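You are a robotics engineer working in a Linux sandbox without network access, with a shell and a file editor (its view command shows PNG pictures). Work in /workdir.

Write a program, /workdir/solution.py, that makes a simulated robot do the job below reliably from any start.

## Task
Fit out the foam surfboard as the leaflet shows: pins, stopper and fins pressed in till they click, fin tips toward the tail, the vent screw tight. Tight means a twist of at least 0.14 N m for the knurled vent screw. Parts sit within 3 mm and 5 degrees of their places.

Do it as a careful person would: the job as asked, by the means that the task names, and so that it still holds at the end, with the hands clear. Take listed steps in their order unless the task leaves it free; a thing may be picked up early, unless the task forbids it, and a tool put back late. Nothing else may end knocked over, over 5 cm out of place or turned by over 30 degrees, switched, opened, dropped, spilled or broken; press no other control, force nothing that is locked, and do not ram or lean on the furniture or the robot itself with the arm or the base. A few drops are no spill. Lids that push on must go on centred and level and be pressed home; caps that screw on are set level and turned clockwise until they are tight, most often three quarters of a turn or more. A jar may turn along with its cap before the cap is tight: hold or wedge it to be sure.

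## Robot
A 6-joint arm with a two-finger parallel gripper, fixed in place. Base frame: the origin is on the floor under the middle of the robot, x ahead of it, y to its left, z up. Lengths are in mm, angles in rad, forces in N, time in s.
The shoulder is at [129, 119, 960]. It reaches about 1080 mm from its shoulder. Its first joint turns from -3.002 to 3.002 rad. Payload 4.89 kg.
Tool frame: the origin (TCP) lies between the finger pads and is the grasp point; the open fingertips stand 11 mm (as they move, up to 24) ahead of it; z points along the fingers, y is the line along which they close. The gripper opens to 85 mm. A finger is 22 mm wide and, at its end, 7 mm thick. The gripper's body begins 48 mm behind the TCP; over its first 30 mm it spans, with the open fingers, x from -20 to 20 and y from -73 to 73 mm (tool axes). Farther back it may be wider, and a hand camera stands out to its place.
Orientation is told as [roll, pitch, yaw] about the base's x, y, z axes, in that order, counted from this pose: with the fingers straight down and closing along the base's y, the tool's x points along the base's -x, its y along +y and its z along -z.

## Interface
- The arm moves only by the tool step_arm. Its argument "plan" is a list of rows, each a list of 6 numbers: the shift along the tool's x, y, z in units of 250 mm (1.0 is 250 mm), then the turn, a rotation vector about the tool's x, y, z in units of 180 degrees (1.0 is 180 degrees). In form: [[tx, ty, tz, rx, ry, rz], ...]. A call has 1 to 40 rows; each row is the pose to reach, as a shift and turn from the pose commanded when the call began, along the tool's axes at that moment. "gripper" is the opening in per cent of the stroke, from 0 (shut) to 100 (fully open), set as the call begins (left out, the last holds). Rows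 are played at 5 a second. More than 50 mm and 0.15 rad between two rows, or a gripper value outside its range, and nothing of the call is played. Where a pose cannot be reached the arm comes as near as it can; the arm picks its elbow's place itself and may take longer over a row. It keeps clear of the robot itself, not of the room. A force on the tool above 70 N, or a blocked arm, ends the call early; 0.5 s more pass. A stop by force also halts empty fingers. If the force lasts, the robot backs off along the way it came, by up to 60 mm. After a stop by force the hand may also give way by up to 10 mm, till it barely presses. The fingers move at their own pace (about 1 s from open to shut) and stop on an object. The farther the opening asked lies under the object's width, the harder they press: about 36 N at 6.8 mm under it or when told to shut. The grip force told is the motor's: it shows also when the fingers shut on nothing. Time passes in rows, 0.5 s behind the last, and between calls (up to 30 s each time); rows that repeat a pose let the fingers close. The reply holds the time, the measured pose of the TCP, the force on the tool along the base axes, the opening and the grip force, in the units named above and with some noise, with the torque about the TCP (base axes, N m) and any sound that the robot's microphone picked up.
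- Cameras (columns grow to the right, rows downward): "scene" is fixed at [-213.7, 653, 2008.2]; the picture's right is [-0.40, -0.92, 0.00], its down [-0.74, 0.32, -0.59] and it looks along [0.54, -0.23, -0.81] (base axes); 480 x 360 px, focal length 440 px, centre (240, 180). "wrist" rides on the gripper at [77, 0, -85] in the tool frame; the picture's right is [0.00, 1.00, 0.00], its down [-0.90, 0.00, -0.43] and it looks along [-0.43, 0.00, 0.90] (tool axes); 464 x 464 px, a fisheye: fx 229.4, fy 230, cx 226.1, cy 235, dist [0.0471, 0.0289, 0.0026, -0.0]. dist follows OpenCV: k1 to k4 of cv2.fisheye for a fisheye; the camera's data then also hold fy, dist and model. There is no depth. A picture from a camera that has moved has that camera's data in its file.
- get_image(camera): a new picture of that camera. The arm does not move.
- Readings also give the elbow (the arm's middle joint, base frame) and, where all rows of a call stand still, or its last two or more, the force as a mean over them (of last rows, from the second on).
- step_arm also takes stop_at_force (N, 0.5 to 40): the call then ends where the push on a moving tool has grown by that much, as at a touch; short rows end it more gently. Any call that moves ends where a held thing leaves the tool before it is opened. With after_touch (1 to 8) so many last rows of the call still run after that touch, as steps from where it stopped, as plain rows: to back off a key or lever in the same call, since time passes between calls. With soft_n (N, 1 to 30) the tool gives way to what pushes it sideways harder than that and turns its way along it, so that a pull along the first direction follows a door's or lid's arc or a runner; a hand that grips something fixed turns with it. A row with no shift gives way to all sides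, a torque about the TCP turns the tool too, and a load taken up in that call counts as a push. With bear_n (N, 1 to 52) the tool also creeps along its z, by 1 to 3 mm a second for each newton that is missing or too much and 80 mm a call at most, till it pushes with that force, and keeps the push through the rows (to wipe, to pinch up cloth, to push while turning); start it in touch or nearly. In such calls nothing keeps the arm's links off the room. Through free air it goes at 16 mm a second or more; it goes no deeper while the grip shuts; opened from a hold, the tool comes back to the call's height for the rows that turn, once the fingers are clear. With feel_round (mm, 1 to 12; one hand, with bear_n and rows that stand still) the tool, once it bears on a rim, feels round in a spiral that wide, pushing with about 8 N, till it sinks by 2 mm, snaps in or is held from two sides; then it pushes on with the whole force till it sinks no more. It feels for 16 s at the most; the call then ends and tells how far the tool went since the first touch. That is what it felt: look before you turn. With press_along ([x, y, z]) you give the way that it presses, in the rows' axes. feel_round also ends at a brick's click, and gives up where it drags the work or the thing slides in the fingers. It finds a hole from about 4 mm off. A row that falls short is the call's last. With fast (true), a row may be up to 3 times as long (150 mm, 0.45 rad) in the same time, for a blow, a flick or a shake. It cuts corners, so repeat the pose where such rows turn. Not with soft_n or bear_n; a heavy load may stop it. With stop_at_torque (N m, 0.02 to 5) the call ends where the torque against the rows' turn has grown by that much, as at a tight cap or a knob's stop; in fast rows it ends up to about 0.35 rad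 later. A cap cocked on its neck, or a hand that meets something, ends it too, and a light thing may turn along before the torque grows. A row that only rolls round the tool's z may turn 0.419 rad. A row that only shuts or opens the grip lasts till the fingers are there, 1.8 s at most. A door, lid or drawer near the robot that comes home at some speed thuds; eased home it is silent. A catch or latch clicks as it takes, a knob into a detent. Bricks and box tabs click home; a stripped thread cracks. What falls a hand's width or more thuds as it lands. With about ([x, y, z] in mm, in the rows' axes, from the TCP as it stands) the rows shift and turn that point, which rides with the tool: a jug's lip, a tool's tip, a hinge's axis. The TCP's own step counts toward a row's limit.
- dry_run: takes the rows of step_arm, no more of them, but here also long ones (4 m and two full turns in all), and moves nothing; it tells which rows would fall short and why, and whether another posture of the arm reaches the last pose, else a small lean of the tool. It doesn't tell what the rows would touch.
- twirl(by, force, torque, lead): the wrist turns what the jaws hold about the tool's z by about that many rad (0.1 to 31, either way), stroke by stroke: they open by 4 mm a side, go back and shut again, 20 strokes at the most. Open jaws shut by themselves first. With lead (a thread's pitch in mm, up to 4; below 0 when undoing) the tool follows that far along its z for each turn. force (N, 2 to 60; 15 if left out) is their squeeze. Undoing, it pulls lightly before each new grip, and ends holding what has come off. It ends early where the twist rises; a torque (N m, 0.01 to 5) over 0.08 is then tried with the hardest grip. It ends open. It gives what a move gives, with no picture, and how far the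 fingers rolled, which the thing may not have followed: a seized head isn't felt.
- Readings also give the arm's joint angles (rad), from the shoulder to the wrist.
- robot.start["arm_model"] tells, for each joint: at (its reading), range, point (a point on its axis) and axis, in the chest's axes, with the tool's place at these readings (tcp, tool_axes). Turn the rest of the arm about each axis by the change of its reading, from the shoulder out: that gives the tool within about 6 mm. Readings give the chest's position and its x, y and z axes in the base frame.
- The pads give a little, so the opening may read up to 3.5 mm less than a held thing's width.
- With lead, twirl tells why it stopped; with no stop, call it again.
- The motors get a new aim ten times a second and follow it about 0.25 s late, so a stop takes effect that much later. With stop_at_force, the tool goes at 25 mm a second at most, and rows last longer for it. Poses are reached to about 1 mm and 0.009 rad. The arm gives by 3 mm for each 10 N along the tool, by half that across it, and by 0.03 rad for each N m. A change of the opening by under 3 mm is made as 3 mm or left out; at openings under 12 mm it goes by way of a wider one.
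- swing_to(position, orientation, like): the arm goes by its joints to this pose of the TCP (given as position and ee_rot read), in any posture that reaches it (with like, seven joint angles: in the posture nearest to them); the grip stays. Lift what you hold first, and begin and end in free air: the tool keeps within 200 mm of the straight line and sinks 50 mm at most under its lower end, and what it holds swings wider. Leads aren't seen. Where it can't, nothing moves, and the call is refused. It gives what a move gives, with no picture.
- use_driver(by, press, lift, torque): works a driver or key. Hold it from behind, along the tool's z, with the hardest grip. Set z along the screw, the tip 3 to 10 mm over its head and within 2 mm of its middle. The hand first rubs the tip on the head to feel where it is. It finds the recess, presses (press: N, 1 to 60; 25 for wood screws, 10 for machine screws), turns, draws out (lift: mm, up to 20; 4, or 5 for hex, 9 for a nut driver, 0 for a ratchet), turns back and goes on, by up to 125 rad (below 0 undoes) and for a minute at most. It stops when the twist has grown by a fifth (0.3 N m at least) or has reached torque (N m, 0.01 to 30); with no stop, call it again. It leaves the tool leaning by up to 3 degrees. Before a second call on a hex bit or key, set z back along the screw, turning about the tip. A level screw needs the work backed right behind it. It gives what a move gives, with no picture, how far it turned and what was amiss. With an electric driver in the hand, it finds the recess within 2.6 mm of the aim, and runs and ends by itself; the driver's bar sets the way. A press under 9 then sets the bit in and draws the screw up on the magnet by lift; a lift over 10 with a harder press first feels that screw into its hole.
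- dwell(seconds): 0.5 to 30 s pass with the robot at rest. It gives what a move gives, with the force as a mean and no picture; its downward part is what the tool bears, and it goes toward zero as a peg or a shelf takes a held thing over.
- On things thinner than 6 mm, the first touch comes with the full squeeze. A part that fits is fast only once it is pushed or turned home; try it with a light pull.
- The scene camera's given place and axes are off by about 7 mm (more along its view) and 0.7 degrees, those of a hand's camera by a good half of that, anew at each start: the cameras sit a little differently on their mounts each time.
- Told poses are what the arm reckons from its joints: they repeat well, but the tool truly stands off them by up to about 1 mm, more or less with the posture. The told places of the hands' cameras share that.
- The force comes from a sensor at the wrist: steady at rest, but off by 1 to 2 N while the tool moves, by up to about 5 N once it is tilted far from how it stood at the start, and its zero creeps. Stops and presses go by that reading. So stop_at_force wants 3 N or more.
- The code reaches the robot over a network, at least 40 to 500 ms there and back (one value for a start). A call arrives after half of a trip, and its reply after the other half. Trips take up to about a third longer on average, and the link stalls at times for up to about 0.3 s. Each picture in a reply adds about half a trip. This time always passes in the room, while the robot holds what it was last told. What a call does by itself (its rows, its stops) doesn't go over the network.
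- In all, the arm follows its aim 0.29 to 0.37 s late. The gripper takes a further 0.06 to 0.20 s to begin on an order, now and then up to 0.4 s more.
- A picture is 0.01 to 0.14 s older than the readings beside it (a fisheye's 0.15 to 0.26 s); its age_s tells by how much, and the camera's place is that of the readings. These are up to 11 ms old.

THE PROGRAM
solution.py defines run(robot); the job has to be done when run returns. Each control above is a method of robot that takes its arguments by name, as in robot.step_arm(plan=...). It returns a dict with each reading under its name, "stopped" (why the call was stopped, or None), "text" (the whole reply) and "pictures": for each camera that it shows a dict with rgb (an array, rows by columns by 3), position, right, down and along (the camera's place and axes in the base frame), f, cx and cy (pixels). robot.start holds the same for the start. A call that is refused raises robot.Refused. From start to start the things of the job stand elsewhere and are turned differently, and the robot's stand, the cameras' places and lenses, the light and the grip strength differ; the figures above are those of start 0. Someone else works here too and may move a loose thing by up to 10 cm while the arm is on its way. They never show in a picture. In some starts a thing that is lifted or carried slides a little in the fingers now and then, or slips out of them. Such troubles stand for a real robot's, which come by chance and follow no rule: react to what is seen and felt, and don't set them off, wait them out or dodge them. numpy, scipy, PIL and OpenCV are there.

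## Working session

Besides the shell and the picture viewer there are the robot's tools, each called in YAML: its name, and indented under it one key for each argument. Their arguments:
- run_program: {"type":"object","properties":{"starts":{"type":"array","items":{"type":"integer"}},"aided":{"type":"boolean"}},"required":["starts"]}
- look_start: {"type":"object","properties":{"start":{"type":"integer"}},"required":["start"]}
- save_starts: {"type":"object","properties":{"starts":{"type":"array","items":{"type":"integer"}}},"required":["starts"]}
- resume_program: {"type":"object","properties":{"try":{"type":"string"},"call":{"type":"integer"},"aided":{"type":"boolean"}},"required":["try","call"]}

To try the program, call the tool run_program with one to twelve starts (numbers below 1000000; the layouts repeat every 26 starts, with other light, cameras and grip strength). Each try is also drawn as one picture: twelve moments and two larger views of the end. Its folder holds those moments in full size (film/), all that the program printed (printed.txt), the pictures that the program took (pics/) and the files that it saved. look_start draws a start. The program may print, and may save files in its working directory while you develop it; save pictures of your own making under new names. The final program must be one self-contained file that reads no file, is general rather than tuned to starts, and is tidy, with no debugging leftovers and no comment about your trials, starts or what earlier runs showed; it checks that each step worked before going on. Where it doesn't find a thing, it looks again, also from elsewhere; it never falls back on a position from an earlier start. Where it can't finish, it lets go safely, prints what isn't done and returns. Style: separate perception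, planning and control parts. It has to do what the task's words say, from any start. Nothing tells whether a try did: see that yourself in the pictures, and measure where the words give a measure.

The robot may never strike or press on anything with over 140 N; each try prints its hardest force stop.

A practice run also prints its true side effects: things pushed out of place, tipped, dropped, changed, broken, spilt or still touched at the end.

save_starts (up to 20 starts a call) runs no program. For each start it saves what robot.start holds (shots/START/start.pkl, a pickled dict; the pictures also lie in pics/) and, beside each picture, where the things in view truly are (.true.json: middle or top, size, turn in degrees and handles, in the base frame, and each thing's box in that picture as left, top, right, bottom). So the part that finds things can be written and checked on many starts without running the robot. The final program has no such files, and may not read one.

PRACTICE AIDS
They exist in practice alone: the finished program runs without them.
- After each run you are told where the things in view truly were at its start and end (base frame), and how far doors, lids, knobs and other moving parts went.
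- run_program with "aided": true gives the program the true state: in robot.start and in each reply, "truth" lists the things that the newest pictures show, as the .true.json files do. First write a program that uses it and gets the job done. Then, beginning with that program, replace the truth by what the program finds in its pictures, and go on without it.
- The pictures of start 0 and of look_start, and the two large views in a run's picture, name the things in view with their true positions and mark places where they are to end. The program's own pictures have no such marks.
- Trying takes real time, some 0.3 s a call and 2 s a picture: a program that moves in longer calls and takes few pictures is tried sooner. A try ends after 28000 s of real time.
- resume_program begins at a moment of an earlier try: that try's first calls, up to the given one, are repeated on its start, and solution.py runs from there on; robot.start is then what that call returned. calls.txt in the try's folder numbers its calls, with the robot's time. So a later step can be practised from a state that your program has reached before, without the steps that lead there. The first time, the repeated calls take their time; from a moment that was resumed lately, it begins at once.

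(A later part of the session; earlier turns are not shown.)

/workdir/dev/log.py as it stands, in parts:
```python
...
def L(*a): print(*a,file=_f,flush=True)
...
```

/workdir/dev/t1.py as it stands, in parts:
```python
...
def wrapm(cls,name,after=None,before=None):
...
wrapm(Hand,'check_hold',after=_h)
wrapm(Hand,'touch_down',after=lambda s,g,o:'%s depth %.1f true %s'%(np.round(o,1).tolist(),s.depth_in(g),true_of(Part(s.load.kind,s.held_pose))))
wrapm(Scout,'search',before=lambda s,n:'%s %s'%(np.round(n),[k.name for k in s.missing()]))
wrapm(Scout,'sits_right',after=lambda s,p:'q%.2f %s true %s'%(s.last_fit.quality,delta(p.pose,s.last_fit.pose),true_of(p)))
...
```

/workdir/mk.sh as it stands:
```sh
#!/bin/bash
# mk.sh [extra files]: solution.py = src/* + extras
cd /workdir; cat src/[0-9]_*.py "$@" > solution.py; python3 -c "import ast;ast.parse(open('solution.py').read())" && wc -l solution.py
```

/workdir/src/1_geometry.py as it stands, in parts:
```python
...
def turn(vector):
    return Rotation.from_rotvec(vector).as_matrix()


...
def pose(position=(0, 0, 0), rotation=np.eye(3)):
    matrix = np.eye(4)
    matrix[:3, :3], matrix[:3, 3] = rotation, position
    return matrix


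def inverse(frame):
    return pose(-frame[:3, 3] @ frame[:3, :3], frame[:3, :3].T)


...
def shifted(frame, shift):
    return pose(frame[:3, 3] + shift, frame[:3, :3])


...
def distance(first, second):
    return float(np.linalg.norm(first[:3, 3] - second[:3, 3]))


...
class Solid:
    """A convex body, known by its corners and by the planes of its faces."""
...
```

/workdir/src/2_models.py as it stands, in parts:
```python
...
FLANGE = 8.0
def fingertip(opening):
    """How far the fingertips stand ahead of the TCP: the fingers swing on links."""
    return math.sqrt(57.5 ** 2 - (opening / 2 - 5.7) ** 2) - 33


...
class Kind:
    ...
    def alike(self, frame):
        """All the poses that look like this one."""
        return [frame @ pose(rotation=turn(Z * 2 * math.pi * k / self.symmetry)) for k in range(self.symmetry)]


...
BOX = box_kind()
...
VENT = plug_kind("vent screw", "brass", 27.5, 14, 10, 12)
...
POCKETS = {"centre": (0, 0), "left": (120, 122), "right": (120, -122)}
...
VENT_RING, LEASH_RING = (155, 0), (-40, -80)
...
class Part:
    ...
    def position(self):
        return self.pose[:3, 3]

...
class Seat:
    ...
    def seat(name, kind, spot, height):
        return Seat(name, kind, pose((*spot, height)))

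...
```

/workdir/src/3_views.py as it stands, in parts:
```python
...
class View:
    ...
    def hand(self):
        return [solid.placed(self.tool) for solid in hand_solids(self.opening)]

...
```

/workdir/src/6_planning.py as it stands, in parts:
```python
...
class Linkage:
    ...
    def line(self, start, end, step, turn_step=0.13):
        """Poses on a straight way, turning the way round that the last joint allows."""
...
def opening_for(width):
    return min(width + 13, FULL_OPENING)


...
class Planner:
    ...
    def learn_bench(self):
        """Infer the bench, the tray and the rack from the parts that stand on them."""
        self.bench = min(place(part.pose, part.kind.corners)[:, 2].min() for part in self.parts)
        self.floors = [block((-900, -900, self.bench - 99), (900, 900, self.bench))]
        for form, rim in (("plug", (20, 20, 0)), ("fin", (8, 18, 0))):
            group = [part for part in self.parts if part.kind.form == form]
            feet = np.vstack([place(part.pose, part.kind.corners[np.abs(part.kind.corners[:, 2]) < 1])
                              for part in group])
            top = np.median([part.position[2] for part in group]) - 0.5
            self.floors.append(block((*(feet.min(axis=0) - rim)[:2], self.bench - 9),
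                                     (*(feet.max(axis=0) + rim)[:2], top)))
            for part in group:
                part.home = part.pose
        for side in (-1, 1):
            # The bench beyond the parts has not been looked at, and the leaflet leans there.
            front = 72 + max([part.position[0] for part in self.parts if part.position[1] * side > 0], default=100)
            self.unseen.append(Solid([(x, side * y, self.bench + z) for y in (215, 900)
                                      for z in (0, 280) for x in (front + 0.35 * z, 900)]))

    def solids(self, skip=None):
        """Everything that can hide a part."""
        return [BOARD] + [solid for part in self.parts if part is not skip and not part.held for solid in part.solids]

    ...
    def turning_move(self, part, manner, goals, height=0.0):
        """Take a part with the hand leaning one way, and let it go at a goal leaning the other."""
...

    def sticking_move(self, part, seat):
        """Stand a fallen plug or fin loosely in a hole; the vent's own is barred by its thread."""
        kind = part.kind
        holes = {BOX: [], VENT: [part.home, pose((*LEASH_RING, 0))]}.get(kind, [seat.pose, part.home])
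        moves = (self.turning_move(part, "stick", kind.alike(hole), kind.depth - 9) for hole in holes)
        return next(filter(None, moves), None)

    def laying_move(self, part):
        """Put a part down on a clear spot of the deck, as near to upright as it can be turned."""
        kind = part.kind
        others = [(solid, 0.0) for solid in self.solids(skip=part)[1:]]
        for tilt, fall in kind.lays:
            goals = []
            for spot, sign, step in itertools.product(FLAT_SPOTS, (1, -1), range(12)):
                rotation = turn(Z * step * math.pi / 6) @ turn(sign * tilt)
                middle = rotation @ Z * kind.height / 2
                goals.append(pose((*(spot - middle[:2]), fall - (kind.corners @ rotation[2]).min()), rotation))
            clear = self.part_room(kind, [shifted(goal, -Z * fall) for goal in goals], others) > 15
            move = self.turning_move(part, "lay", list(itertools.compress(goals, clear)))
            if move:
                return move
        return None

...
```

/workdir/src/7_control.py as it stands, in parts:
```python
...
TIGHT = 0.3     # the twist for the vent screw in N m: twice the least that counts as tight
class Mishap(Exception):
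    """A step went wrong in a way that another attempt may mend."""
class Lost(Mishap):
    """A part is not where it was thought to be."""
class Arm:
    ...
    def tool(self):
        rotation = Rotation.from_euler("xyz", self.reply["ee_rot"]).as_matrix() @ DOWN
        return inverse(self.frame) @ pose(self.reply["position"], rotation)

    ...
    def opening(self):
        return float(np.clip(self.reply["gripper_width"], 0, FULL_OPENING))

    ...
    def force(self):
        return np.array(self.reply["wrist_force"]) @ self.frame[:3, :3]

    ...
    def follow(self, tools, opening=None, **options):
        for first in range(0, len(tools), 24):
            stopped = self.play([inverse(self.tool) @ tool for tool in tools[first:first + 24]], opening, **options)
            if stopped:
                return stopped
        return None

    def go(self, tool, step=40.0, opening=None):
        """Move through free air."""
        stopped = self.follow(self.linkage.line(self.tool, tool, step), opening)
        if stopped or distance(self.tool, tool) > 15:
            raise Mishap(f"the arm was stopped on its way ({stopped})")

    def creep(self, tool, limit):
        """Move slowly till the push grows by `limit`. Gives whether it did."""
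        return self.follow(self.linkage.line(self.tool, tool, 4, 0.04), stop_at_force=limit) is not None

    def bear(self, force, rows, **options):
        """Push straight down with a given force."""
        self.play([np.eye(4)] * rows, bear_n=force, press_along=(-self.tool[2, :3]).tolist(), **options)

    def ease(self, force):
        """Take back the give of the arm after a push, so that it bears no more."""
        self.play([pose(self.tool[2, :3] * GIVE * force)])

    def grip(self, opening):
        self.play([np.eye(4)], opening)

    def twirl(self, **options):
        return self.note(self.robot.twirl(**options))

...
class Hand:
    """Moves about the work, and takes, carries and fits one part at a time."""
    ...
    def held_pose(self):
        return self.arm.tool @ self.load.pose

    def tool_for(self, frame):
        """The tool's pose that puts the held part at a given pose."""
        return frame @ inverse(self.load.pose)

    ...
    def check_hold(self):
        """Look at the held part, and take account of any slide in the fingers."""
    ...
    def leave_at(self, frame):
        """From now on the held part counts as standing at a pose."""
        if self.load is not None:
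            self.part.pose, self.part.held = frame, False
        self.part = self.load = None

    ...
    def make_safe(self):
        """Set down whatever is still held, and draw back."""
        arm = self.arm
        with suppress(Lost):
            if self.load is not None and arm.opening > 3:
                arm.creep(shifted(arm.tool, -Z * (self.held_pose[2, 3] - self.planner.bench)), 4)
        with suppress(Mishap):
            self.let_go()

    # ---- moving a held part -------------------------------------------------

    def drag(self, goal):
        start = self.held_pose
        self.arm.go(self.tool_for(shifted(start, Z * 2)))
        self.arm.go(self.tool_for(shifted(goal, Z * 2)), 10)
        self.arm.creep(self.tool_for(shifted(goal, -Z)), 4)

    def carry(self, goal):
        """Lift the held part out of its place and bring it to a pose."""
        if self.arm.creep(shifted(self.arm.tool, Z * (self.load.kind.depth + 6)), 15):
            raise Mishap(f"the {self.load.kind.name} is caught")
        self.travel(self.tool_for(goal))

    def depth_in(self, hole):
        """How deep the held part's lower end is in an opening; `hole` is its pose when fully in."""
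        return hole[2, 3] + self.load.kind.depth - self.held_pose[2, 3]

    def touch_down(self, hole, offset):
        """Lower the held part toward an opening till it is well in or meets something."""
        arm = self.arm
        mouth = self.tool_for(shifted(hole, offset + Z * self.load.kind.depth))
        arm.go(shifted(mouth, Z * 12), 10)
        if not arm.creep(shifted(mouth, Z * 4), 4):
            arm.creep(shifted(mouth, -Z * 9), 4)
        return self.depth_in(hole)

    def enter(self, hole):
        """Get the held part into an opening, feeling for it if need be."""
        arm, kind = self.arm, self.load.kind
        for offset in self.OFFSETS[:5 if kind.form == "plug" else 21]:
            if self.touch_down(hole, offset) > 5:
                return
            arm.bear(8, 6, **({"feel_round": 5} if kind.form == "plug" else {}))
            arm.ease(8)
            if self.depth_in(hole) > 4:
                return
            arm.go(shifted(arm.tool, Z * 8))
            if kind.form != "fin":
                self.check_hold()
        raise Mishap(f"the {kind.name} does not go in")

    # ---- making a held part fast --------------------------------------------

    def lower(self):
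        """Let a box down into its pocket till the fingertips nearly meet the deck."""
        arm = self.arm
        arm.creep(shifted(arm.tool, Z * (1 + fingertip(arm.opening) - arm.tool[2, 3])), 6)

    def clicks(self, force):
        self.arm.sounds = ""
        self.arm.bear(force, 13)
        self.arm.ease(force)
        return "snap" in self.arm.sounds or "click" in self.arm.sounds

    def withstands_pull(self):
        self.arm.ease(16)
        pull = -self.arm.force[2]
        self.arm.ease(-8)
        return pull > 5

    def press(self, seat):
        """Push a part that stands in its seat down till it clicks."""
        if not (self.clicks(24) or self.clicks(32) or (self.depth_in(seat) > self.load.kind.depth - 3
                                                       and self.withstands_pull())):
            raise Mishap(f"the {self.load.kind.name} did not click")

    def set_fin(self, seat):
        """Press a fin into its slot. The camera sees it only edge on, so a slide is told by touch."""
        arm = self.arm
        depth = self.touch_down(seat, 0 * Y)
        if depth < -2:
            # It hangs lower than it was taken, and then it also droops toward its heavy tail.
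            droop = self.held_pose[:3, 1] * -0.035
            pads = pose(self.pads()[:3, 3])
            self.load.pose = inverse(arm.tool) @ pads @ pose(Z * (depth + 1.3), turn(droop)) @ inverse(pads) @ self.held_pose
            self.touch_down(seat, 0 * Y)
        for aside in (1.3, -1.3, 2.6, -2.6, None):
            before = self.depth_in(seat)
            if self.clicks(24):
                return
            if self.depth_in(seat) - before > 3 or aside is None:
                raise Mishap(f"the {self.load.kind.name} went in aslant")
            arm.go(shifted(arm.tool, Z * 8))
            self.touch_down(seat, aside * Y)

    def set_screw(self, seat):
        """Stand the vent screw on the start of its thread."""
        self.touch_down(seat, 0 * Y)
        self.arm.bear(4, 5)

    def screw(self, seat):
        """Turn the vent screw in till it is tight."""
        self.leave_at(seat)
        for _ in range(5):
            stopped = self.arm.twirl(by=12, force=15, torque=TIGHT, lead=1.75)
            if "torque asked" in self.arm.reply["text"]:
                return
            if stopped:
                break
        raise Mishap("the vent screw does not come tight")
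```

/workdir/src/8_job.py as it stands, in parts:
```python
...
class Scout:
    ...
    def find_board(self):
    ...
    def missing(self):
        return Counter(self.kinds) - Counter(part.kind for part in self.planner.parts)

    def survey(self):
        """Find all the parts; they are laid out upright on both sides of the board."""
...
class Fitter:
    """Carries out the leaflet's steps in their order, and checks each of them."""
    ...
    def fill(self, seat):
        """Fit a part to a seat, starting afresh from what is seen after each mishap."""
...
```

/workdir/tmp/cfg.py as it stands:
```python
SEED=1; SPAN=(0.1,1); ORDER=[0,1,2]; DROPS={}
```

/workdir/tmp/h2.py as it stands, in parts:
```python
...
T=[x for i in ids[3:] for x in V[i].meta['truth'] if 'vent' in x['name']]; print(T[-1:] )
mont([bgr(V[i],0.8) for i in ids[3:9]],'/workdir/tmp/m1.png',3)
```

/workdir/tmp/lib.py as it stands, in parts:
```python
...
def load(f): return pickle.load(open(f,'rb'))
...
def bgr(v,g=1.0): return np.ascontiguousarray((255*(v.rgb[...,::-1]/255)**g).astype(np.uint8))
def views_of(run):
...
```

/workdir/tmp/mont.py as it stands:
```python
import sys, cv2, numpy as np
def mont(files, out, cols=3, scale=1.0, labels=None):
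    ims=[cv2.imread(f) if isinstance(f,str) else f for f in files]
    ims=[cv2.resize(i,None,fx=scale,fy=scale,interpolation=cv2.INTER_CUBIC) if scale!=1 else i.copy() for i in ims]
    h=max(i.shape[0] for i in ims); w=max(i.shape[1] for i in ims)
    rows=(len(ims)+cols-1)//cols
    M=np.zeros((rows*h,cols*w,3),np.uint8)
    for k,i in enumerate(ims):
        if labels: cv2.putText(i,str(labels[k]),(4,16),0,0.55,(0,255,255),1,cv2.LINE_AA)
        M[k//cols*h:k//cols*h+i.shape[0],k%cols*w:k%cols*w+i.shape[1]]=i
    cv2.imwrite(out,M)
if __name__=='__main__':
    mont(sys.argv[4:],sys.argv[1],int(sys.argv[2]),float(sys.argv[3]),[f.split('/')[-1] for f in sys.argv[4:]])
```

```bash
cd /workdir; python3 - <<'E'
p='src/7_control.py'; s=open(p).read()
a=s.index('    # ---- moving a held part')
s=s[:a]+'''    # ---- moving a held part -------------------------------------------------

    def drag(self, goal):
        start = self.held_pose
        self.arm.go(self.tool_for(shifted(start, Z * 2)))
        self.arm.go(self.tool_for(shifted(goal, Z * 2)), 10)
        self.arm.creep(self.tool_for(shifted(goal, -Z)), 4)

    def carry(self, goal):
        """Lift the held part out of its place and bring it to a pose."""
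        if self.arm.creep(shifted(self.arm.tool, Z * (self.load.kind.depth + 6)), 15):
            raise Mishap(f"the {self.load.kind.name} is caught")
        self.travel(self.tool_for(goal))

    def lay(self, goal):
        self.carry(shifted(goal, Z * 12))
        self.arm.creep(self.tool_for(goal), 4)

    def stick(self, hole):
        self.carry(shifted(hole, Z * (self.load.kind.depth + 14)))
        self.check_hold()
        self.enter(hole)

    def bring(self, seat):
        """Carry the held part to its seat and start it into the opening."""
        kind = self.load.kind
        if kind.form == "fin":
            self.carry(shifted(seat, Z * (kind.depth + 22)))
            self.stand_fin(seat)
            return
        self.carry(shifted(seat, (12, 0, kind.depth + 16)))
        self.check_hold()
        if kind is VENT:
            self.touch_down(seat)
            self.arm.bear(4, 5)
        else:
            self.enter(seat)

    def depth_in(self, hole):
        """How deep the held part's lower end is in an opening; `hole` is its pose when fully in."""
        return hole[2, 3] + self.load.kind.depth - self.held_pose[2, 3]

    def touch_down(self, hole, offset=0 * Y):
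        """Lower the held part toward an opening till it is well in or meets something."""
        arm = self.arm
        mouth = self.tool_for(shifted(hole, offset + Z * self.load.kind.depth))
        arm.go(shifted(mouth, Z * 12), 10)
        if not arm.creep(shifted(mouth, Z * 4), 4):
            arm.creep(shifted(mouth, -Z * 9), 4)
        return self.depth_in(hole)

    def enter(self, hole):
        """Get the held part into an opening, feeling for it if need be."""
        arm, kind = self.arm, self.load.kind
        for offset in self.OFFSETS[:5 if kind.form == "plug" else 21]:
            if self.touch_down(hole, offset) > 5:
                return
            arm.bear(8, 6, **({"feel_round": 5} if kind.form == "plug" else {}))
            arm.ease(8)
            if self.depth_in(hole) > 4:
                return
            arm.go(shifted(arm.tool, Z * 8))
            self.check_hold()
        raise Mishap(f"the {kind.name} does not go in")

    def stand_fin(self, seat):
        """Set a fin's tab on its slot. The camera sees it only edge on, so a slide is told by touch."""
        depth = self.touch_down(seat)
        if depth < -2:
            # It hangs lower than it was taken, and then it also droops toward its heavy tail.
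            pads = pose(self.pads()[:3, 3])
            slide = pose(Z * (depth + 1.3), turn(self.held_pose[:3, 1] * -0.035))
            self.load.pose = inverse(self.arm.tool) @ pads @ slide @ inverse(pads) @ self.held_pose
            self.touch_down(seat)

    # ---- making a held part fast --------------------------------------------

    def fasten(self, seat):
        """Take a part that has been started into its seat the rest of the way."""
        kind = self.load.kind
        if kind is BOX:
            self.lower()
        elif kind is VENT:
            self.screw(seat)
        elif kind.form == "fin" and self.depth_in(seat) < 4:
            self.work_in(seat)
        else:
            self.press(seat)
        self.leave_at(seat)

    def lower(self):
        """Let a box down into its pocket till the fingertips nearly meet the deck."""
        arm = self.arm
        arm.creep(shifted(arm.tool, Z * (1 + fingertip(arm.opening) - arm.tool[2, 3])), 6)

    def clicks(self, force):
        self.arm.sounds = ""
        self.arm.bear(force, 13)
        self.arm.ease(force)
        return "snap" in self.arm.sounds or "click" in self.arm.sounds

    def withstands_pull(self):
        self.arm.ease(16)
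        pull = -self.arm.force[2]
        self.arm.ease(-8)
        return pull > 5

    def press(self, seat):
        """Push a part that stands in its seat down till it clicks."""
        if self.clicks(24) or self.clicks(32):
            return
        if self.depth_in(seat) < self.load.kind.depth - 3 or not self.withstands_pull():
            raise Mishap(f"the {self.load.kind.name} did not click")

    def work_in(self, seat):
        """Press a fin whose tab rests on the mouth of its slot, trying to either side if it will not sink."""
        for aside in (1.3, -1.3, 2.6, -2.6, None):
            before = self.depth_in(seat)
            if self.clicks(24):
                return
            if self.depth_in(seat) - before > 3 or aside is None:
                raise Mishap(f"the {self.load.kind.name} went in aslant")
            self.arm.go(shifted(self.arm.tool, Z * 8))
            self.touch_down(seat, aside * Y)

    def screw(self, seat):
        """Turn the vent screw in till it is tight."""
        self.leave_at(seat)
        for _ in range(5):
            stopped = self.arm.twirl(by=12, force=15, torque=TIGHT, lead=1.75)
            if "torque asked" in self.arm.reply["text"]:
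                return
            if stopped:
                break
        raise Mishap("the vent screw does not come tight")


'''
open(p,'w').write(s)
p='dev/t1.py'; s=open(p).read()
s=s.replace("after=lambda s,g,o:'%s depth","after=lambda s,g,o=0*Y:'%s depth")
s=s.replace("wrapm(Scout,'search',before=lambda s,n:'%s %s'%(np.round(n),[k.name for k in s.missing()]))","wrapm(Scout,'scan',before=lambda s,x,y:'%.0f %.0f %s'%(x,y,[k.name for k in s.missing()]))")
open(p,'w').write(s)
E
cat > dev/drop.py <<'E'
# forced drops (development only): DROPS = how often each seat's part is dropped, ORDER = seats to fill
_travel=Hand.travel; _fill=Fitter.fill; LEFT=[0]; RNG=[None]
def travel(self,goal,opening=None):
    if self.load is not None and LEFT[0]>0 and distance(goal,self.arm.tool)>60:
        LEFT[0]-=1; arm=self.arm
        route=self.planner.route(arm.tool,goal,arm.opening,self.load); arm.go(route[0],25)
        rows=[t for a,b in zip(route[:-2],route[1:-1]) for t in arm.linkage.line(a,b,25)]
        k=max(1,min(len(rows),int(len(rows)*RNG[0].uniform(*SPAN)))); arm.follow(rows[:k])
        L('DROP at',arm.tool[:3,3].round())
        try: arm.follow(rows[k:k+3] or rows[-1:],opening=opening_for(arm.opening))
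        except Lost: pass
        arm.grip(0)
        raise Lost('dropped on purpose')
    return _travel(self,goal,opening)
Hand.travel=travel
def work(self):
    self.scout.find_board(); self.scout.survey()
    RNG[0]=np.random.default_rng(SEED+int(self.hand.arm.camera.focal[0]*1000))
    for i in ORDER:
        LEFT[0]=DROPS.get(i,0)
        try: self.fill(self.seats[i])
        except (Unfinished,Mishap) as e:
            print('FAILED',self.seats[i].name,e); L('FAILED',e)
            if self.hand.load is not None: self.hand.make_safe()
            k=self.seats[i].kind; bad=[p for p in self.planner.parts if p.kind is k and not p.stands]
            for p in bad:
                self.planner.parts.remove(p); self.planner.unseen+=p.solids
            for k,n in self.scout.missing().items():
                for _ in range(n): self.scout.kinds.remove(k)
Fitter.work=work
E
echo 'SEED=1; SPAN=(0.0,1.05); ORDER=[0,1,2,11,12,13]; DROPS={11:1,12:1,13:1}' > tmp/cfg.py; ./mk.sh dev/log.py dev/t1.py tmp/cfg.py dev/drop.py
```

```text
1892 solution.py
```

run_program:
  starts: [0,4,2]
  aided: true

```text
start 0: the program ran to its end; ended at 415 s after 290 calls; force stops 0; side effects: none; picture: runs/025_start0/film.png
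truly, at the start (base frame, mm): fin box middle [391.0, 549.0, 752.0], turned -36.0 degrees; fin box middle [336.0, 595.0, 752.0], turned -50.0 degrees; fin box middle [276.0, 650.0, 752.0], turned -42.0 degrees; push pin middle [732.0, 174.0, 765.0], turned -45.0 degrees; push pin middle [775.0, 132.0, 765.0], turned -45.0 degrees; push pin middle [768.0, 210.0, 765.0], turned -45.0 degrees; push pin middle [810.0, 167.0, 765.0], turned -45.0 degrees; push pin middle [803.0, 245.0, 765.0], turned -45.0 degrees; push pin middle [846.0, 203.0, 765.0], turned -45.0 degrees; knurled vent screw middle [842.0, 284.0, 769.0], turned -45.0 degrees; leash stopper middle [884.0, 241.0, 768.0], turned -45.0 degrees; centre fin middle [403.0, 757.0, 810.0], turned -45.0 degrees; side fin middle [446.0, 715.0, 805.0], turned -45.0 degrees; side fin middle [488.0, 673.0, 805.0], turned -45.0 degrees
truly, at the end (base frame, mm): fin box middle [580.0, 397.0, 826.0], turned -45.0 degrees; fin box middle [579.0, 568.0, 826.0], turned -45.0 degrees; fin box middle [752.0, 395.0, 826.0], turned -45.0 degrees; leash stopper middle [884.0, 241.0, 768.0], turned -45.0 degrees; centre fin middle [553.0, 705.0, 765.0], turned 165.0 degrees; side fin middle [565.0, 769.0, 743.0], turned 47.0 degrees
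right fin: dropped on purpose
FAILED left fin the side fin lies where the fingers cannot take it
centre fin: dropped on purpose
FAILED centre fin the centre fin lies where the fingers cannot take it
Not done: centre rear pin, centre front pin, left rear pin, left front pin, right rear pin, right front pin, vent screw, leash stopper, left fin, centre fin

start 4: the program ran to its end; ended at 517 s after 356 calls; force stops 0; side effects: none; picture: runs/025_start4/film.png
truly, at the start (base frame, mm): fin box middle [672.0, 62.0, 752.0], turned -78.0 degrees; fin box middle [660.0, 168.0, 752.0], turned -90.0 degrees; fin box middle [655.0, 258.0, 752.0], turned -89.0 degrees; push pin middle [641.0, -395.0, 765.0], turned -90.0 degrees; push pin middle [641.0, -455.0, 765.0], turned -90.0 degrees; push pin middle [691.0, -395.0, 765.0], turned -90.0 degrees; push pin middle [691.0, -455.0, 765.0], turned -90.0 degrees; push pin middle [741.0, -395.0, 765.0], turned -90.0 degrees; push pin middle [741.0, -455.0, 765.0], turned -90.0 degrees; knurled vent screw middle [796.0, -395.0, 769.0], turned -90.0 degrees; leash stopper middle [796.0, -455.0, 768.0], turned -90.0 degrees; centre fin middle [821.0, 250.0, 810.0], turned -90.0 degrees; side fin middle [821.0, 190.0, 805.0], turned -90.0 degrees; side fin middle [821.0, 130.0, 805.0], turned -90.0 degrees
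truly, at the end (base frame, mm): fin box middle [811.0, -252.0, 826.0], turned -90.0 degrees; fin box middle [691.0, -130.0, 826.0], turned -90.0 degrees; fin box middle [811.0, -8.0, 826.0], turned -90.0 degrees; push pin middle [641.0, -455.0, 765.0], turned -90.0 degrees; push pin middle [741.0, -395.0, 765.0], turned -90.0 degrees; knurled vent screw middle [796.0, -395.0, 769.0], turned -90.0 degrees; leash stopper middle [796.0, -455.0, 768.0], turned -90.0 degrees; centre fin middle [867.0, 126.0, 765.0], turned 130.0 degrees; side fin middle [801.0, -252.0, 881.0], turned -90.0 degrees; side fin middle [993.0, 152.0, 743.0], turned -47.0 degrees
right fin: dropped on purpose
FAILED left fin the side fin lies where the fingers cannot take it
centre fin: dropped on purpose
FAILED centre fin the centre fin lies where the fingers cannot take it
Not done: centre rear pin, centre front pin, left rear pin, left front pin, right rear pin, right front pin, vent screw, leash stopper, left fin, centre fin

start 2: the program ran to its end; ended at 411 s after 308 calls; force stops 0; side effects: none; picture: runs/025_start2/film.png
truly, at the start (base frame, mm): fin box middle [613.0, -130.0, 752.0], turned -93.0 degrees; fin box middle [549.0, -30.0, 752.0], turned -97.0 degrees; fin box middle [554.0, 51.0, 752.0], turned -82.0 degrees; push pin middle [541.0, -595.0, 765.0], turned -90.0 degrees; push pin middle [541.0, -655.0, 765.0], turned -90.0 degrees; push pin middle [591.0, -595.0, 765.0], turned -90.0 degrees; push pin middle [591.0, -655.0, 765.0], turned -90.0 degrees; push pin middle [641.0, -595.0, 765.0], turned -90.0 degrees; push pin middle [641.0, -655.0, 765.0], turned -90.0 degrees; knurled vent screw middle [696.0, -595.0, 769.0], turned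 -90.0 degrees; leash stopper middle [696.0, -655.0, 768.0], turned -90.0 degrees; centre fin middle [721.0, 50.0, 810.0], turned -90.0 degrees; side fin middle [721.0, -10.0, 805.0], turned -90.0 degrees; side fin middle [721.0, -70.0, 805.0], turned -90.0 degrees
truly, at the end (base frame, mm): fin box middle [711.0, -452.0, 826.0], turned -90.0 degrees; fin box middle [591.0, -330.0, 826.0], turned -90.0 degrees; fin box middle [711.0, -208.0, 826.0], turned -90.0 degrees; push pin middle [541.0, -595.0, 765.0], turned -90.0 degrees; push pin middle [541.0, -655.0, 765.0], turned -90.0 degrees; push pin middle [591.0, -595.0, 765.0], turned -90.0 degrees; push pin middle [591.0, -655.0, 765.0], turned -90.0 degrees; push pin middle [641.0, -595.0, 765.0], turned -90.0 degrees; push pin middle [641.0, -655.0, 765.0], turned -90.0 degrees; knurled vent screw middle [696.0, -595.0, 769.0], turned -90.0 degrees; leash stopper middle [696.0, -655.0, 768.0], turned -90.0 degrees; centre fin middle [613.0, -149.0, 743.0], turned 63.0 degrees; side fin middle [701.0, -452.0, 881.0], turned -90.0 degrees; side fin middle [744.0, -105.0, 762.0], turned -87.0 degrees
right fin: dropped on purpose
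FAILED left fin the side fin lies where the fingers cannot take it
centre fin: dropped on purpose
FAILED centre fin the centre fin lies where the fingers cannot take it
Not done: centre rear pin, centre front pin, left rear pin, left front pin, right rear pin, right front pin, vent screw, leash stopper, left fin, centre fin
```

```bash
cd /workdir; for s in 0 4 2; do echo "== $s"; sed -n '/fill right fin$/,$p' runs/025_start$s/log.txt | grep -v "^ #\|^look\|^!! fill\|^= take" | cut -c1-150; done; cat > tmp/h3.py <<'E'
from lib import *
ims=[]
for r in sys.argv[1:]:
    V=views_of(r)
    for f in sorted(glob.glob('/workdir/runs/%s/none_*.pkl'%r),key=lambda f:int(f.split('_')[-1][:-4])):
        n=int(f.split('_')[-1][:-4]); im=bgr(V[n-1],0.8); cv2.putText(im,'%s %d'%(r[4:],n),(150,20),0,0.6,(0,255,255),2); ims.append(im)
mont(ims,'/workdir/tmp/m1.png',3 if len(ims)<7 else 4,1.0 if len(ims)<7 else 0.8)
E
cd tmp; python3 h3.py 025_start0 025_start4 025_start2
```

```text
== 0
> fill right fin
> move fit tilt [0.0, 0.0] yaw-0 -> [0.0, 0.0] yaw-0 at [120.0, -122.0, 8.0] w7  0s
= examine q0.87 side fin [139.8, 259.5, -68.3] h-0.5 lean0.0 true-est ([1.2, 1.4, -0.3], 0)
> move fit tilt [0.0, 0.0] yaw-0 -> [0.0, 0.0] yaw-0 at [120.0, -122.0, 8.0] w7  0s
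DROP at [139. 236. 102.]
> scan 135 165 ['side fin']
= examine q0.79 side fin [211.0, 263.8, -88.2] h-89.4 lean90.0 true-est ([41.4, 21.1, -42.4], 91)
= examine q0.94 side fin [139.9, 320.2, -68.7] h-0.1 lean0.0 true-est ([1.0, -0.0, 0.1], 0)
> move fit tilt [-0.0, 0.0] yaw-0 -> [0.0, 0.0] yaw-0 at [120.0, -122.0, 8.0] w7  0s
= touch_down [0.0, 0.0, 0.0] depth 9.2 true ([1.6, 0.4, -0.5], 0)
= sits_right q0.98 [0.1, 0.0, -0.7] [0.0, 0.2, -0.4] true ([1.3, 1.0, -0.6], 0)
> fill left fin
= examine q0.62 side fin [213.6, 264.0, -89.5] h-88.4 lean90.0 true-est ([38.8, 20.8, -41.1], 91)
FAILED the side fin lies where the fingers cannot take it
> fill centre fin
= examine q0.97 centre fin [139.9, 379.8, -68.5] h-0.3 lean0.0 true-est ([0.3, 0.5, -0.2], 0)
> move fit tilt [-0.0, 0.0] yaw-0 -> [0.0, 0.0] yaw-0 at [0.0, 0.0, 8.0] w7  0s
DROP at [107. 290. 101.]
> scan 83 224 ['centre fin']
= examine q0.85 centre fin [151.1, 249.2, -64.8] h89.0 lean90.0 true-est ([38.8, -16.9, -48.8], 91)
= examine q0.86 centre fin [151.3, 248.8, -64.6] h89.8 lean90.0 true-est ([38.7, -16.5, -49.0], 91)
FAILED the centre fin lies where the fingers cannot take it
== 4
> fill right fin
> move fit tilt [0.0, 0.0] yaw-0 -> [0.0, 0.0] yaw-0 at [120.0, -122.0, 8.0] w7  0s
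= examine q0.85 side fin [139.9, 259.9, -68.5] h-0.3 lean0.0 true-est ([0.2, -0.1, 0.2], 0)
> move fit tilt [0.0, 0.0] yaw-0 -> [0.0, 0.0] yaw-0 at [120.0, -122.0, 8.0] w7  0s
DROP at [139. 236. 102.]
> scan 135 164 ['side fin']
> scan 60 310 ['side fin']
> scan 60 0 ['side fin']
> scan 330 0 ['side fin']
> scan 330 330 ['side fin']
= examine q0.96 side fin [267.3, 307.0, -87.1] h-141.0 lean90.0 true-est ([42.0, -18.0, -43.2], 91)
= examine q0.90 side fin [140.1, 320.0, -68.7] h-0.1 lean0.0 true-est ([0.0, -0.3, 0.4], 0)
> move fit tilt [-0.0, 0.0] yaw-0 -> [0.0, 0.0] yaw-0 at [120.0, -122.0, 8.0] w7  0s
= touch_down [0.0, 0.0, 0.0] depth 8.9 true ([0.2, -1.0, 0.6], 0)
= sits_right q0.98 [0.2, -0.1, -0.6] [-0.1, 0.1, -0.6] true ([0.4, -0.3, -0.3], 0)
> fill left fin
= examine q0.95 side fin [267.6, 307.1, -87.5] h-140.9 lean90.0 true-est ([41.7, -18.1, -42.8], 91)
FAILED the side fin lies where the fingers cannot take it
> fill centre fin
= examine q0.96 centre fin [139.8, 379.9, -68.3] h-0.2 lean0.0 true-est ([0.2, -0.2, 0.0], 0)
> move fit tilt [-0.0, 0.0] yaw-0 -> [0.0, 0.0] yaw-0 at [0.0, 0.0, 8.0] w7  0s
DROP at [107. 290. 100.]
> scan 82 223 ['centre fin']
= examine q0.89 centre fin [133.4, 233.3, -65.5] h132.6 lean90.0 true-est ([34.2, 15.6, -47.8], 90)
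= examine q0.91 centre fin [133.5, 233.3, -65.4] h132.8 lean90.0 true-est ([34.1, 15.7, -47.9], 90)
FAILED the centre fin lies where the fingers cannot take it
== 2
> fill right fin
> move fit tilt [0.0, 0.0] yaw-0 -> [0.0, 0.0] yaw-0 at [120.0, -122.0, 8.0] w7  0s
= examine q0.88 side fin [140.1, 259.8, -68.8] h-0.3 lean0.0 true-est ([0.8, 1.7, -0.4], 0)
> move fit tilt [0.0, -0.0] yaw-0 -> [0.0, 0.0] yaw-0 at [120.0, -122.0, 8.0] w7  0s
DROP at [138. 236. 102.]
> scan 135 163 ['side fin']
= examine q0.97 side fin [182.0, 194.1, -79.2] h21.3 lean73.3 true-est ([-18.1, 33.0, -32.9], 74)
= examine q0.89 side fin [140.3, 320.1, -68.7] h0.0 lean0.0 true-est ([0.6, 1.4, -0.4], 0)
> move fit tilt [-0.0, -0.0] yaw0 -> [0.0, 0.0] yaw-0 at [120.0, -122.0, 8.0] w7  0s
= touch_down [0.0, 0.0, 0.0] depth 8.7 true ([0.9, 1.5, -0.4], 0)
= sits_right q0.98 [-0.1, -0.1, -0.2] [-0.0, -0.0, -0.6] true ([1.2, 1.5, -1.1], 0)
> fill left fin
= examine q0.96 side fin [181.9, 194.1, -79.0] h21.2 lean73.1 true-est ([-18.0, 33.0, -33.1], 74)
FAILED the side fin lies where the fingers cannot take it
> fill centre fin
= examine q0.97 centre fin [140.1, 380.3, -68.4] h-0.1 lean0.0 true-est ([0.7, 1.2, -0.8], 0)
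> move fit tilt [-0.0, 0.0] yaw-0 -> [0.0, 0.0] yaw-0 at [0.0, 0.0, 8.0] w7  0s
DROP at [108. 291. 103.]
> scan 82 223 ['centre fin']
= examine q0.94 centre fin [51.0, 220.9, -87.8] h-24.2 lean90.0 true-est ([-37.9, -33.7, -48.3], 91)
= examine q0.88 centre fin [51.1, 221.0, -87.8] h-24.3 lean90.0 true-est ([-37.9, -33.8, -48.3], 91)
FAILED the centre fin lies where the fingers cannot take it
```

View /workdir/tmp/m1.png

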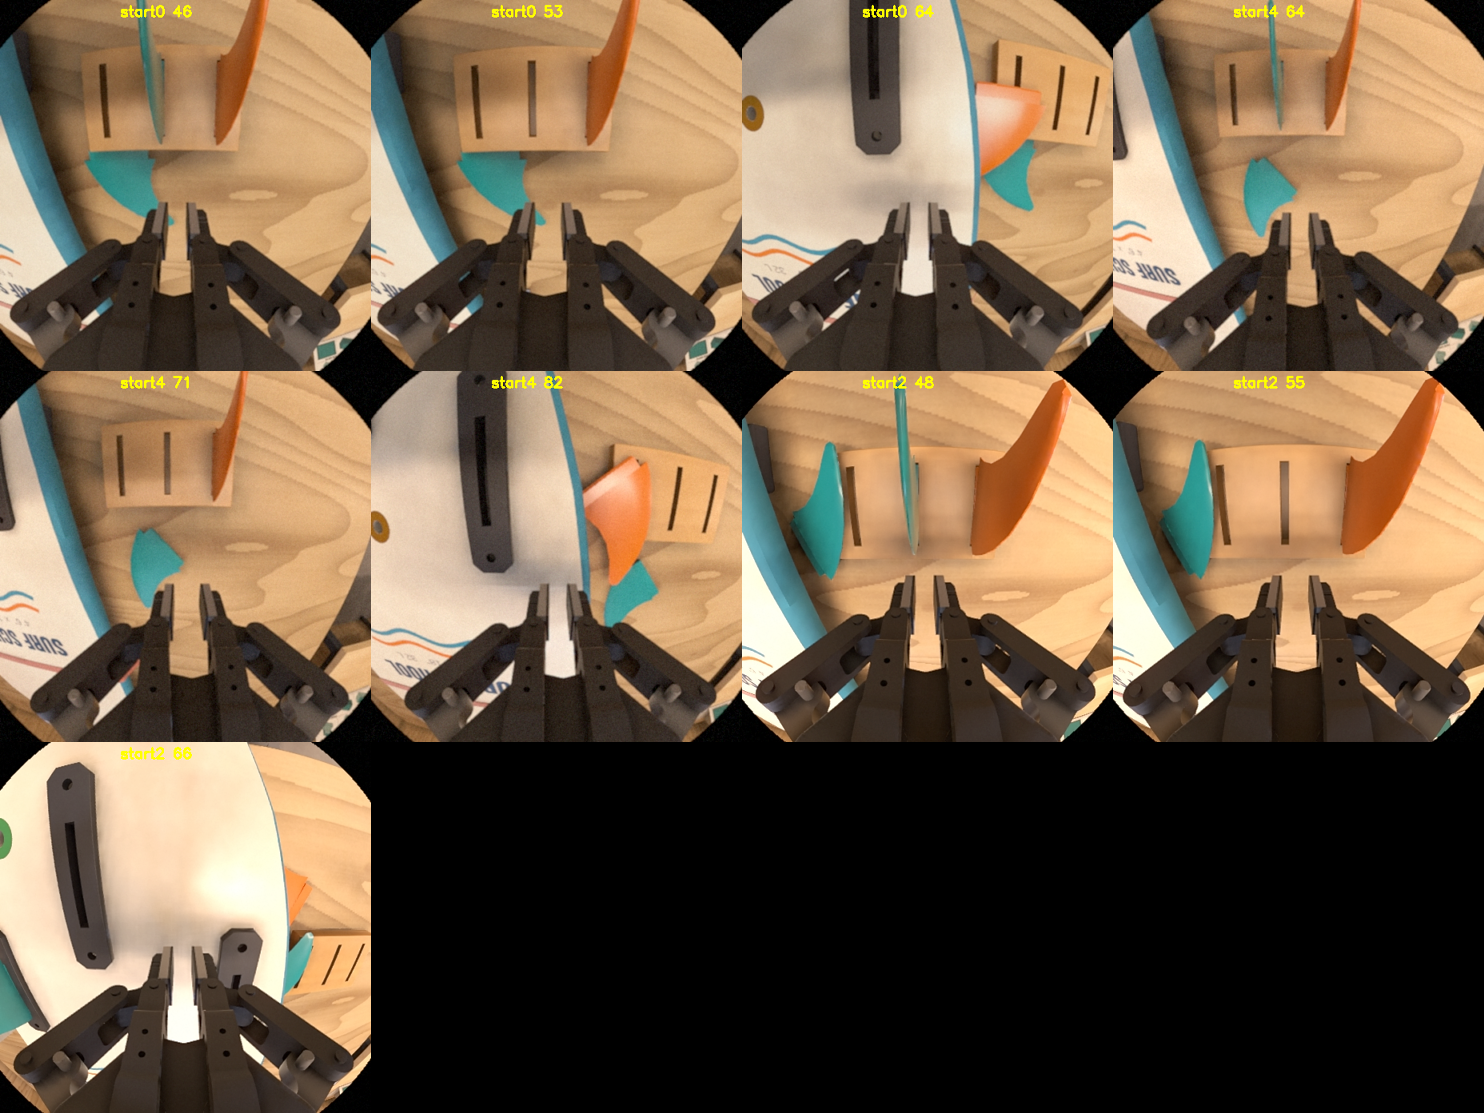

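```bash
cd /workdir; python3 - <<'E'
p='src/6_planning.py'; s=open(p).read()
a=s.index('        for side in (-1, 1):\n            # The bench beyond'); b=s.index('    def solids(self, skip=None)')
s=s[:a]+'''        for side in (-1, 1):
            # The bench beyond the parts has not been looked at; behind the tray the leaflet leans back.
            tray = [part.position[0] for part in self.parts if part.kind.form == "plug" and part.position[1] * side > 0]
            front = max(tray) + 72 if tray else 350
            self.unseen.append(Solid([(x, side * y, self.bench + z) for y in (215, 900)
                                      for z in (0, 280) for x in (front + 0.35 * z, 900)]))

'''+s[b:]
a=s.index('    def sticking_move('); b=s.index('    def laying_move(')
s=s[:a]+'''    def sticking_move(self, part, seat):
        """Stand a fallen plug or fin loosely in a hole that takes it: best in its own seat."""
        kind = part.kind
        if kind is BOX:
            return None
        holes = [seat.pose, part.home]
        if kind is VENT:
            holes = [part.home, pose((*LEASH_RING, 0))]     # the thread bars its own hole
        elif kind.form == "fin":
            holes[1:1] = [pose((*spot, FLANGE)) for spot in POCKETS.values()]
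        others = [other.pose for other in self.parts if other is not part and other.kind is not BOX]
        holes = [hole for hole in holes if hole is not None and all(distance(hole, other) > 12 for other in others)]
        moves = (self.turning_move(part, "stick", kind.alike(hole), kind.depth - 9) for hole in holes)
        return next(filter(None, moves), None)

'''+s[b:]
open(p,'w').write(s)
E
sed -i 's/int(self.hand.arm.camera.focal\[0\]\*1000)/int(self.hand.arm.robot.start["pictures"]["wrist"]["rgb"].sum())/' dev/drop.py
echo 'SEED=1; SPAN=(0.65,1.1); ORDER=[0,1,2,11,12,13]; DROPS={11:1,12:1,13:1}' > tmp/cfg.py; ./mk.sh dev/log.py dev/t1.py tmp/cfg.py dev/drop.py
```

```text
1901 solution.py
```

run_program:
  starts: [0,4]
  aided: true

```text
start 0: the program ran to its end; ended at 1453 s after 1039 calls; force stops 0; side effects: none; picture: runs/026_start0/film.png
truly, at the start (base frame, mm): fin box middle [391.0, 549.0, 752.0], turned -36.0 degrees; fin box middle [336.0, 595.0, 752.0], turned -50.0 degrees; fin box middle [276.0, 650.0, 752.0], turned -42.0 degrees; push pin middle [732.0, 174.0, 765.0], turned -45.0 degrees; push pin middle [775.0, 132.0, 765.0], turned -45.0 degrees; push pin middle [768.0, 210.0, 765.0], turned -45.0 degrees; push pin middle [810.0, 167.0, 765.0], turned -45.0 degrees; push pin middle [803.0, 245.0, 765.0], turned -45.0 degrees; push pin middle [846.0, 203.0, 765.0], turned -45.0 degrees; knurled vent screw middle [842.0, 284.0, 769.0], turned -45.0 degrees; leash stopper middle [884.0, 241.0, 768.0], turned -45.0 degrees; centre fin middle [403.0, 757.0, 810.0], turned -45.0 degrees; side fin middle [446.0, 715.0, 805.0], turned -45.0 degrees; side fin middle [488.0, 673.0, 805.0], turned -45.0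 degrees
truly, at the end (base frame, mm): fin box middle [580.0, 397.0, 826.0], turned -45.0 degrees; fin box middle [579.0, 567.0, 826.0], turned -45.0 degrees; fin box middle [751.0, 395.0, 826.0], turned -45.0 degrees; push pin middle [732.0, 174.0, 765.0], turned -45.0 degrees; push pin middle [775.0, 132.0, 765.0], turned -45.0 degrees; push pin middle [768.0, 210.0, 765.0], turned -45.0 degrees; push pin middle [810.0, 167.0, 765.0], turned -45.0 degrees; push pin middle [803.0, 245.0, 765.0], turned -45.0 degrees; push pin middle [846.0, 203.0, 765.0], turned -45.0 degrees; knurled vent screw middle [842.0, 284.0, 769.0], turned -45.0 degrees; leash stopper middle [884.0, 241.0, 768.0], turned -45.0 degrees; centre fin middle [573.0, 390.0, 886.0], turned -45.0 degrees; side fin middle [591.0, 547.0, 841.0], turned 53.0 degrees; side fin middle [723.0, 571.0, 833.0], turned -137.0 degrees
right fin: dropped on purpose
right fin: the fingers did not close on the side fin
right fin: the part slipped out of the fingers
right fin: the part slipped out of the fingers
right fin: the part slipped out of the fingers
right fin: the fingers did not close on the side fin
right fin: the fingers did not close on the side fin
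right fin: the fingers did not close on the side fin
right fin: the part slipped out of the fingers
right fin: the fingers did not close on the side fin
right fin: the part slipped out of the fingers
FAILED right fin the right fin could not be fitted
left fin: dropped on purpose
left fin: the part slipped out of the fingers
left fin: the part slipped out of the fingers
left fin: the part slipped out of the fingers
left fin: the fingers did not close on the side fin
FAILED left fin the left fin could not be fitted
centre fin: dropped on purpose
Not done: centre rear pin, centre front pin, left rear pin, left front pin, right rear pin, right front pin, vent screw, leash stopper, right fin, left fin

start 4: the program ran to its end; ended at 1681 s after 1170 calls; force stops 0; side effects: none; picture: runs/026_start4/film.png
truly, at the start (base frame, mm): fin box middle [672.0, 62.0, 752.0], turned -78.0 degrees; fin box middle [660.0, 168.0, 752.0], turned -90.0 degrees; fin box middle [655.0, 258.0, 752.0], turned -89.0 degrees; push pin middle [641.0, -395.0, 765.0], turned -90.0 degrees; push pin middle [641.0, -455.0, 765.0], turned -90.0 degrees; push pin middle [691.0, -395.0, 765.0], turned -90.0 degrees; push pin middle [691.0, -455.0, 765.0], turned -90.0 degrees; push pin middle [741.0, -395.0, 765.0], turned -90.0 degrees; push pin middle [741.0, -455.0, 765.0], turned -90.0 degrees; knurled vent screw middle [796.0, -395.0, 769.0], turned -90.0 degrees; leash stopper middle [796.0, -455.0, 768.0], turned -90.0 degrees; centre fin middle [821.0, 250.0, 810.0], turned -90.0 degrees; side fin middle [821.0, 190.0, 805.0], turned -90.0 degrees; side fin middle [821.0, 130.0, 805.0], turned -90.0 degrees
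truly, at the end (base frame, mm): fin box middle [810.0, -252.0, 826.0], turned -90.0 degrees; fin box middle [691.0, -130.0, 826.0], turned -90.0 degrees; fin box middle [799.0, 61.0, 849.0], turned 110.0 degrees; push pin middle [641.0, -395.0, 765.0], turned -90.0 degrees; push pin middle [641.0, -455.0, 765.0], turned -90.0 degrees; push pin middle [691.0, -395.0, 765.0], turned -90.0 degrees; push pin middle [691.0, -455.0, 765.0], turned -90.0 degrees; push pin middle [741.0, -395.0, 765.0], turned -90.0 degrees; push pin middle [741.0, -455.0, 765.0], turned -90.0 degrees; knurled vent screw middle [796.0, -395.0, 769.0], turned -90.0 degrees; leash stopper middle [796.0, -455.0, 768.0], turned -90.0 degrees; centre fin middle [681.0, -130.0, 886.0], turned -90.0 degrees; side fin middle [784.0, 100.0, 793.0], turned 112.0 degrees; side fin middle [915.0, -141.0, 833.0], turned 177.0 degrees
right fin: dropped on purpose
right fin: the part slipped out of the fingers
right fin: the part slipped out of the fingers
right fin: the part slipped out of the fingers
right fin: the part slipped out of the fingers
right fin: the part slipped out of the fingers
right fin: the fingers did not close on the side fin
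right fin: the part slipped out of the fingers
FAILED right fin the right fin could not be fitted
left fin: dropped on purpose
left fin: the fingers did not close on the side fin
left fin: the part slipped out of the fingers
left fin: the fingers did not close on the side fin
left fin: the fingers did not close on the side fin
FAILED left fin the left fin could not be fitted
centre fin: dropped on purpose
centre fin: the part slipped out of the fingers
centre fin: the part slipped out of the fingers
centre fin: the fingers did not close on the centre fin
Not done: centre rear pin, centre front pin, left rear pin, left front pin, right rear pin, right front pin, vent screw, leash stopper, right fin, left fin
```

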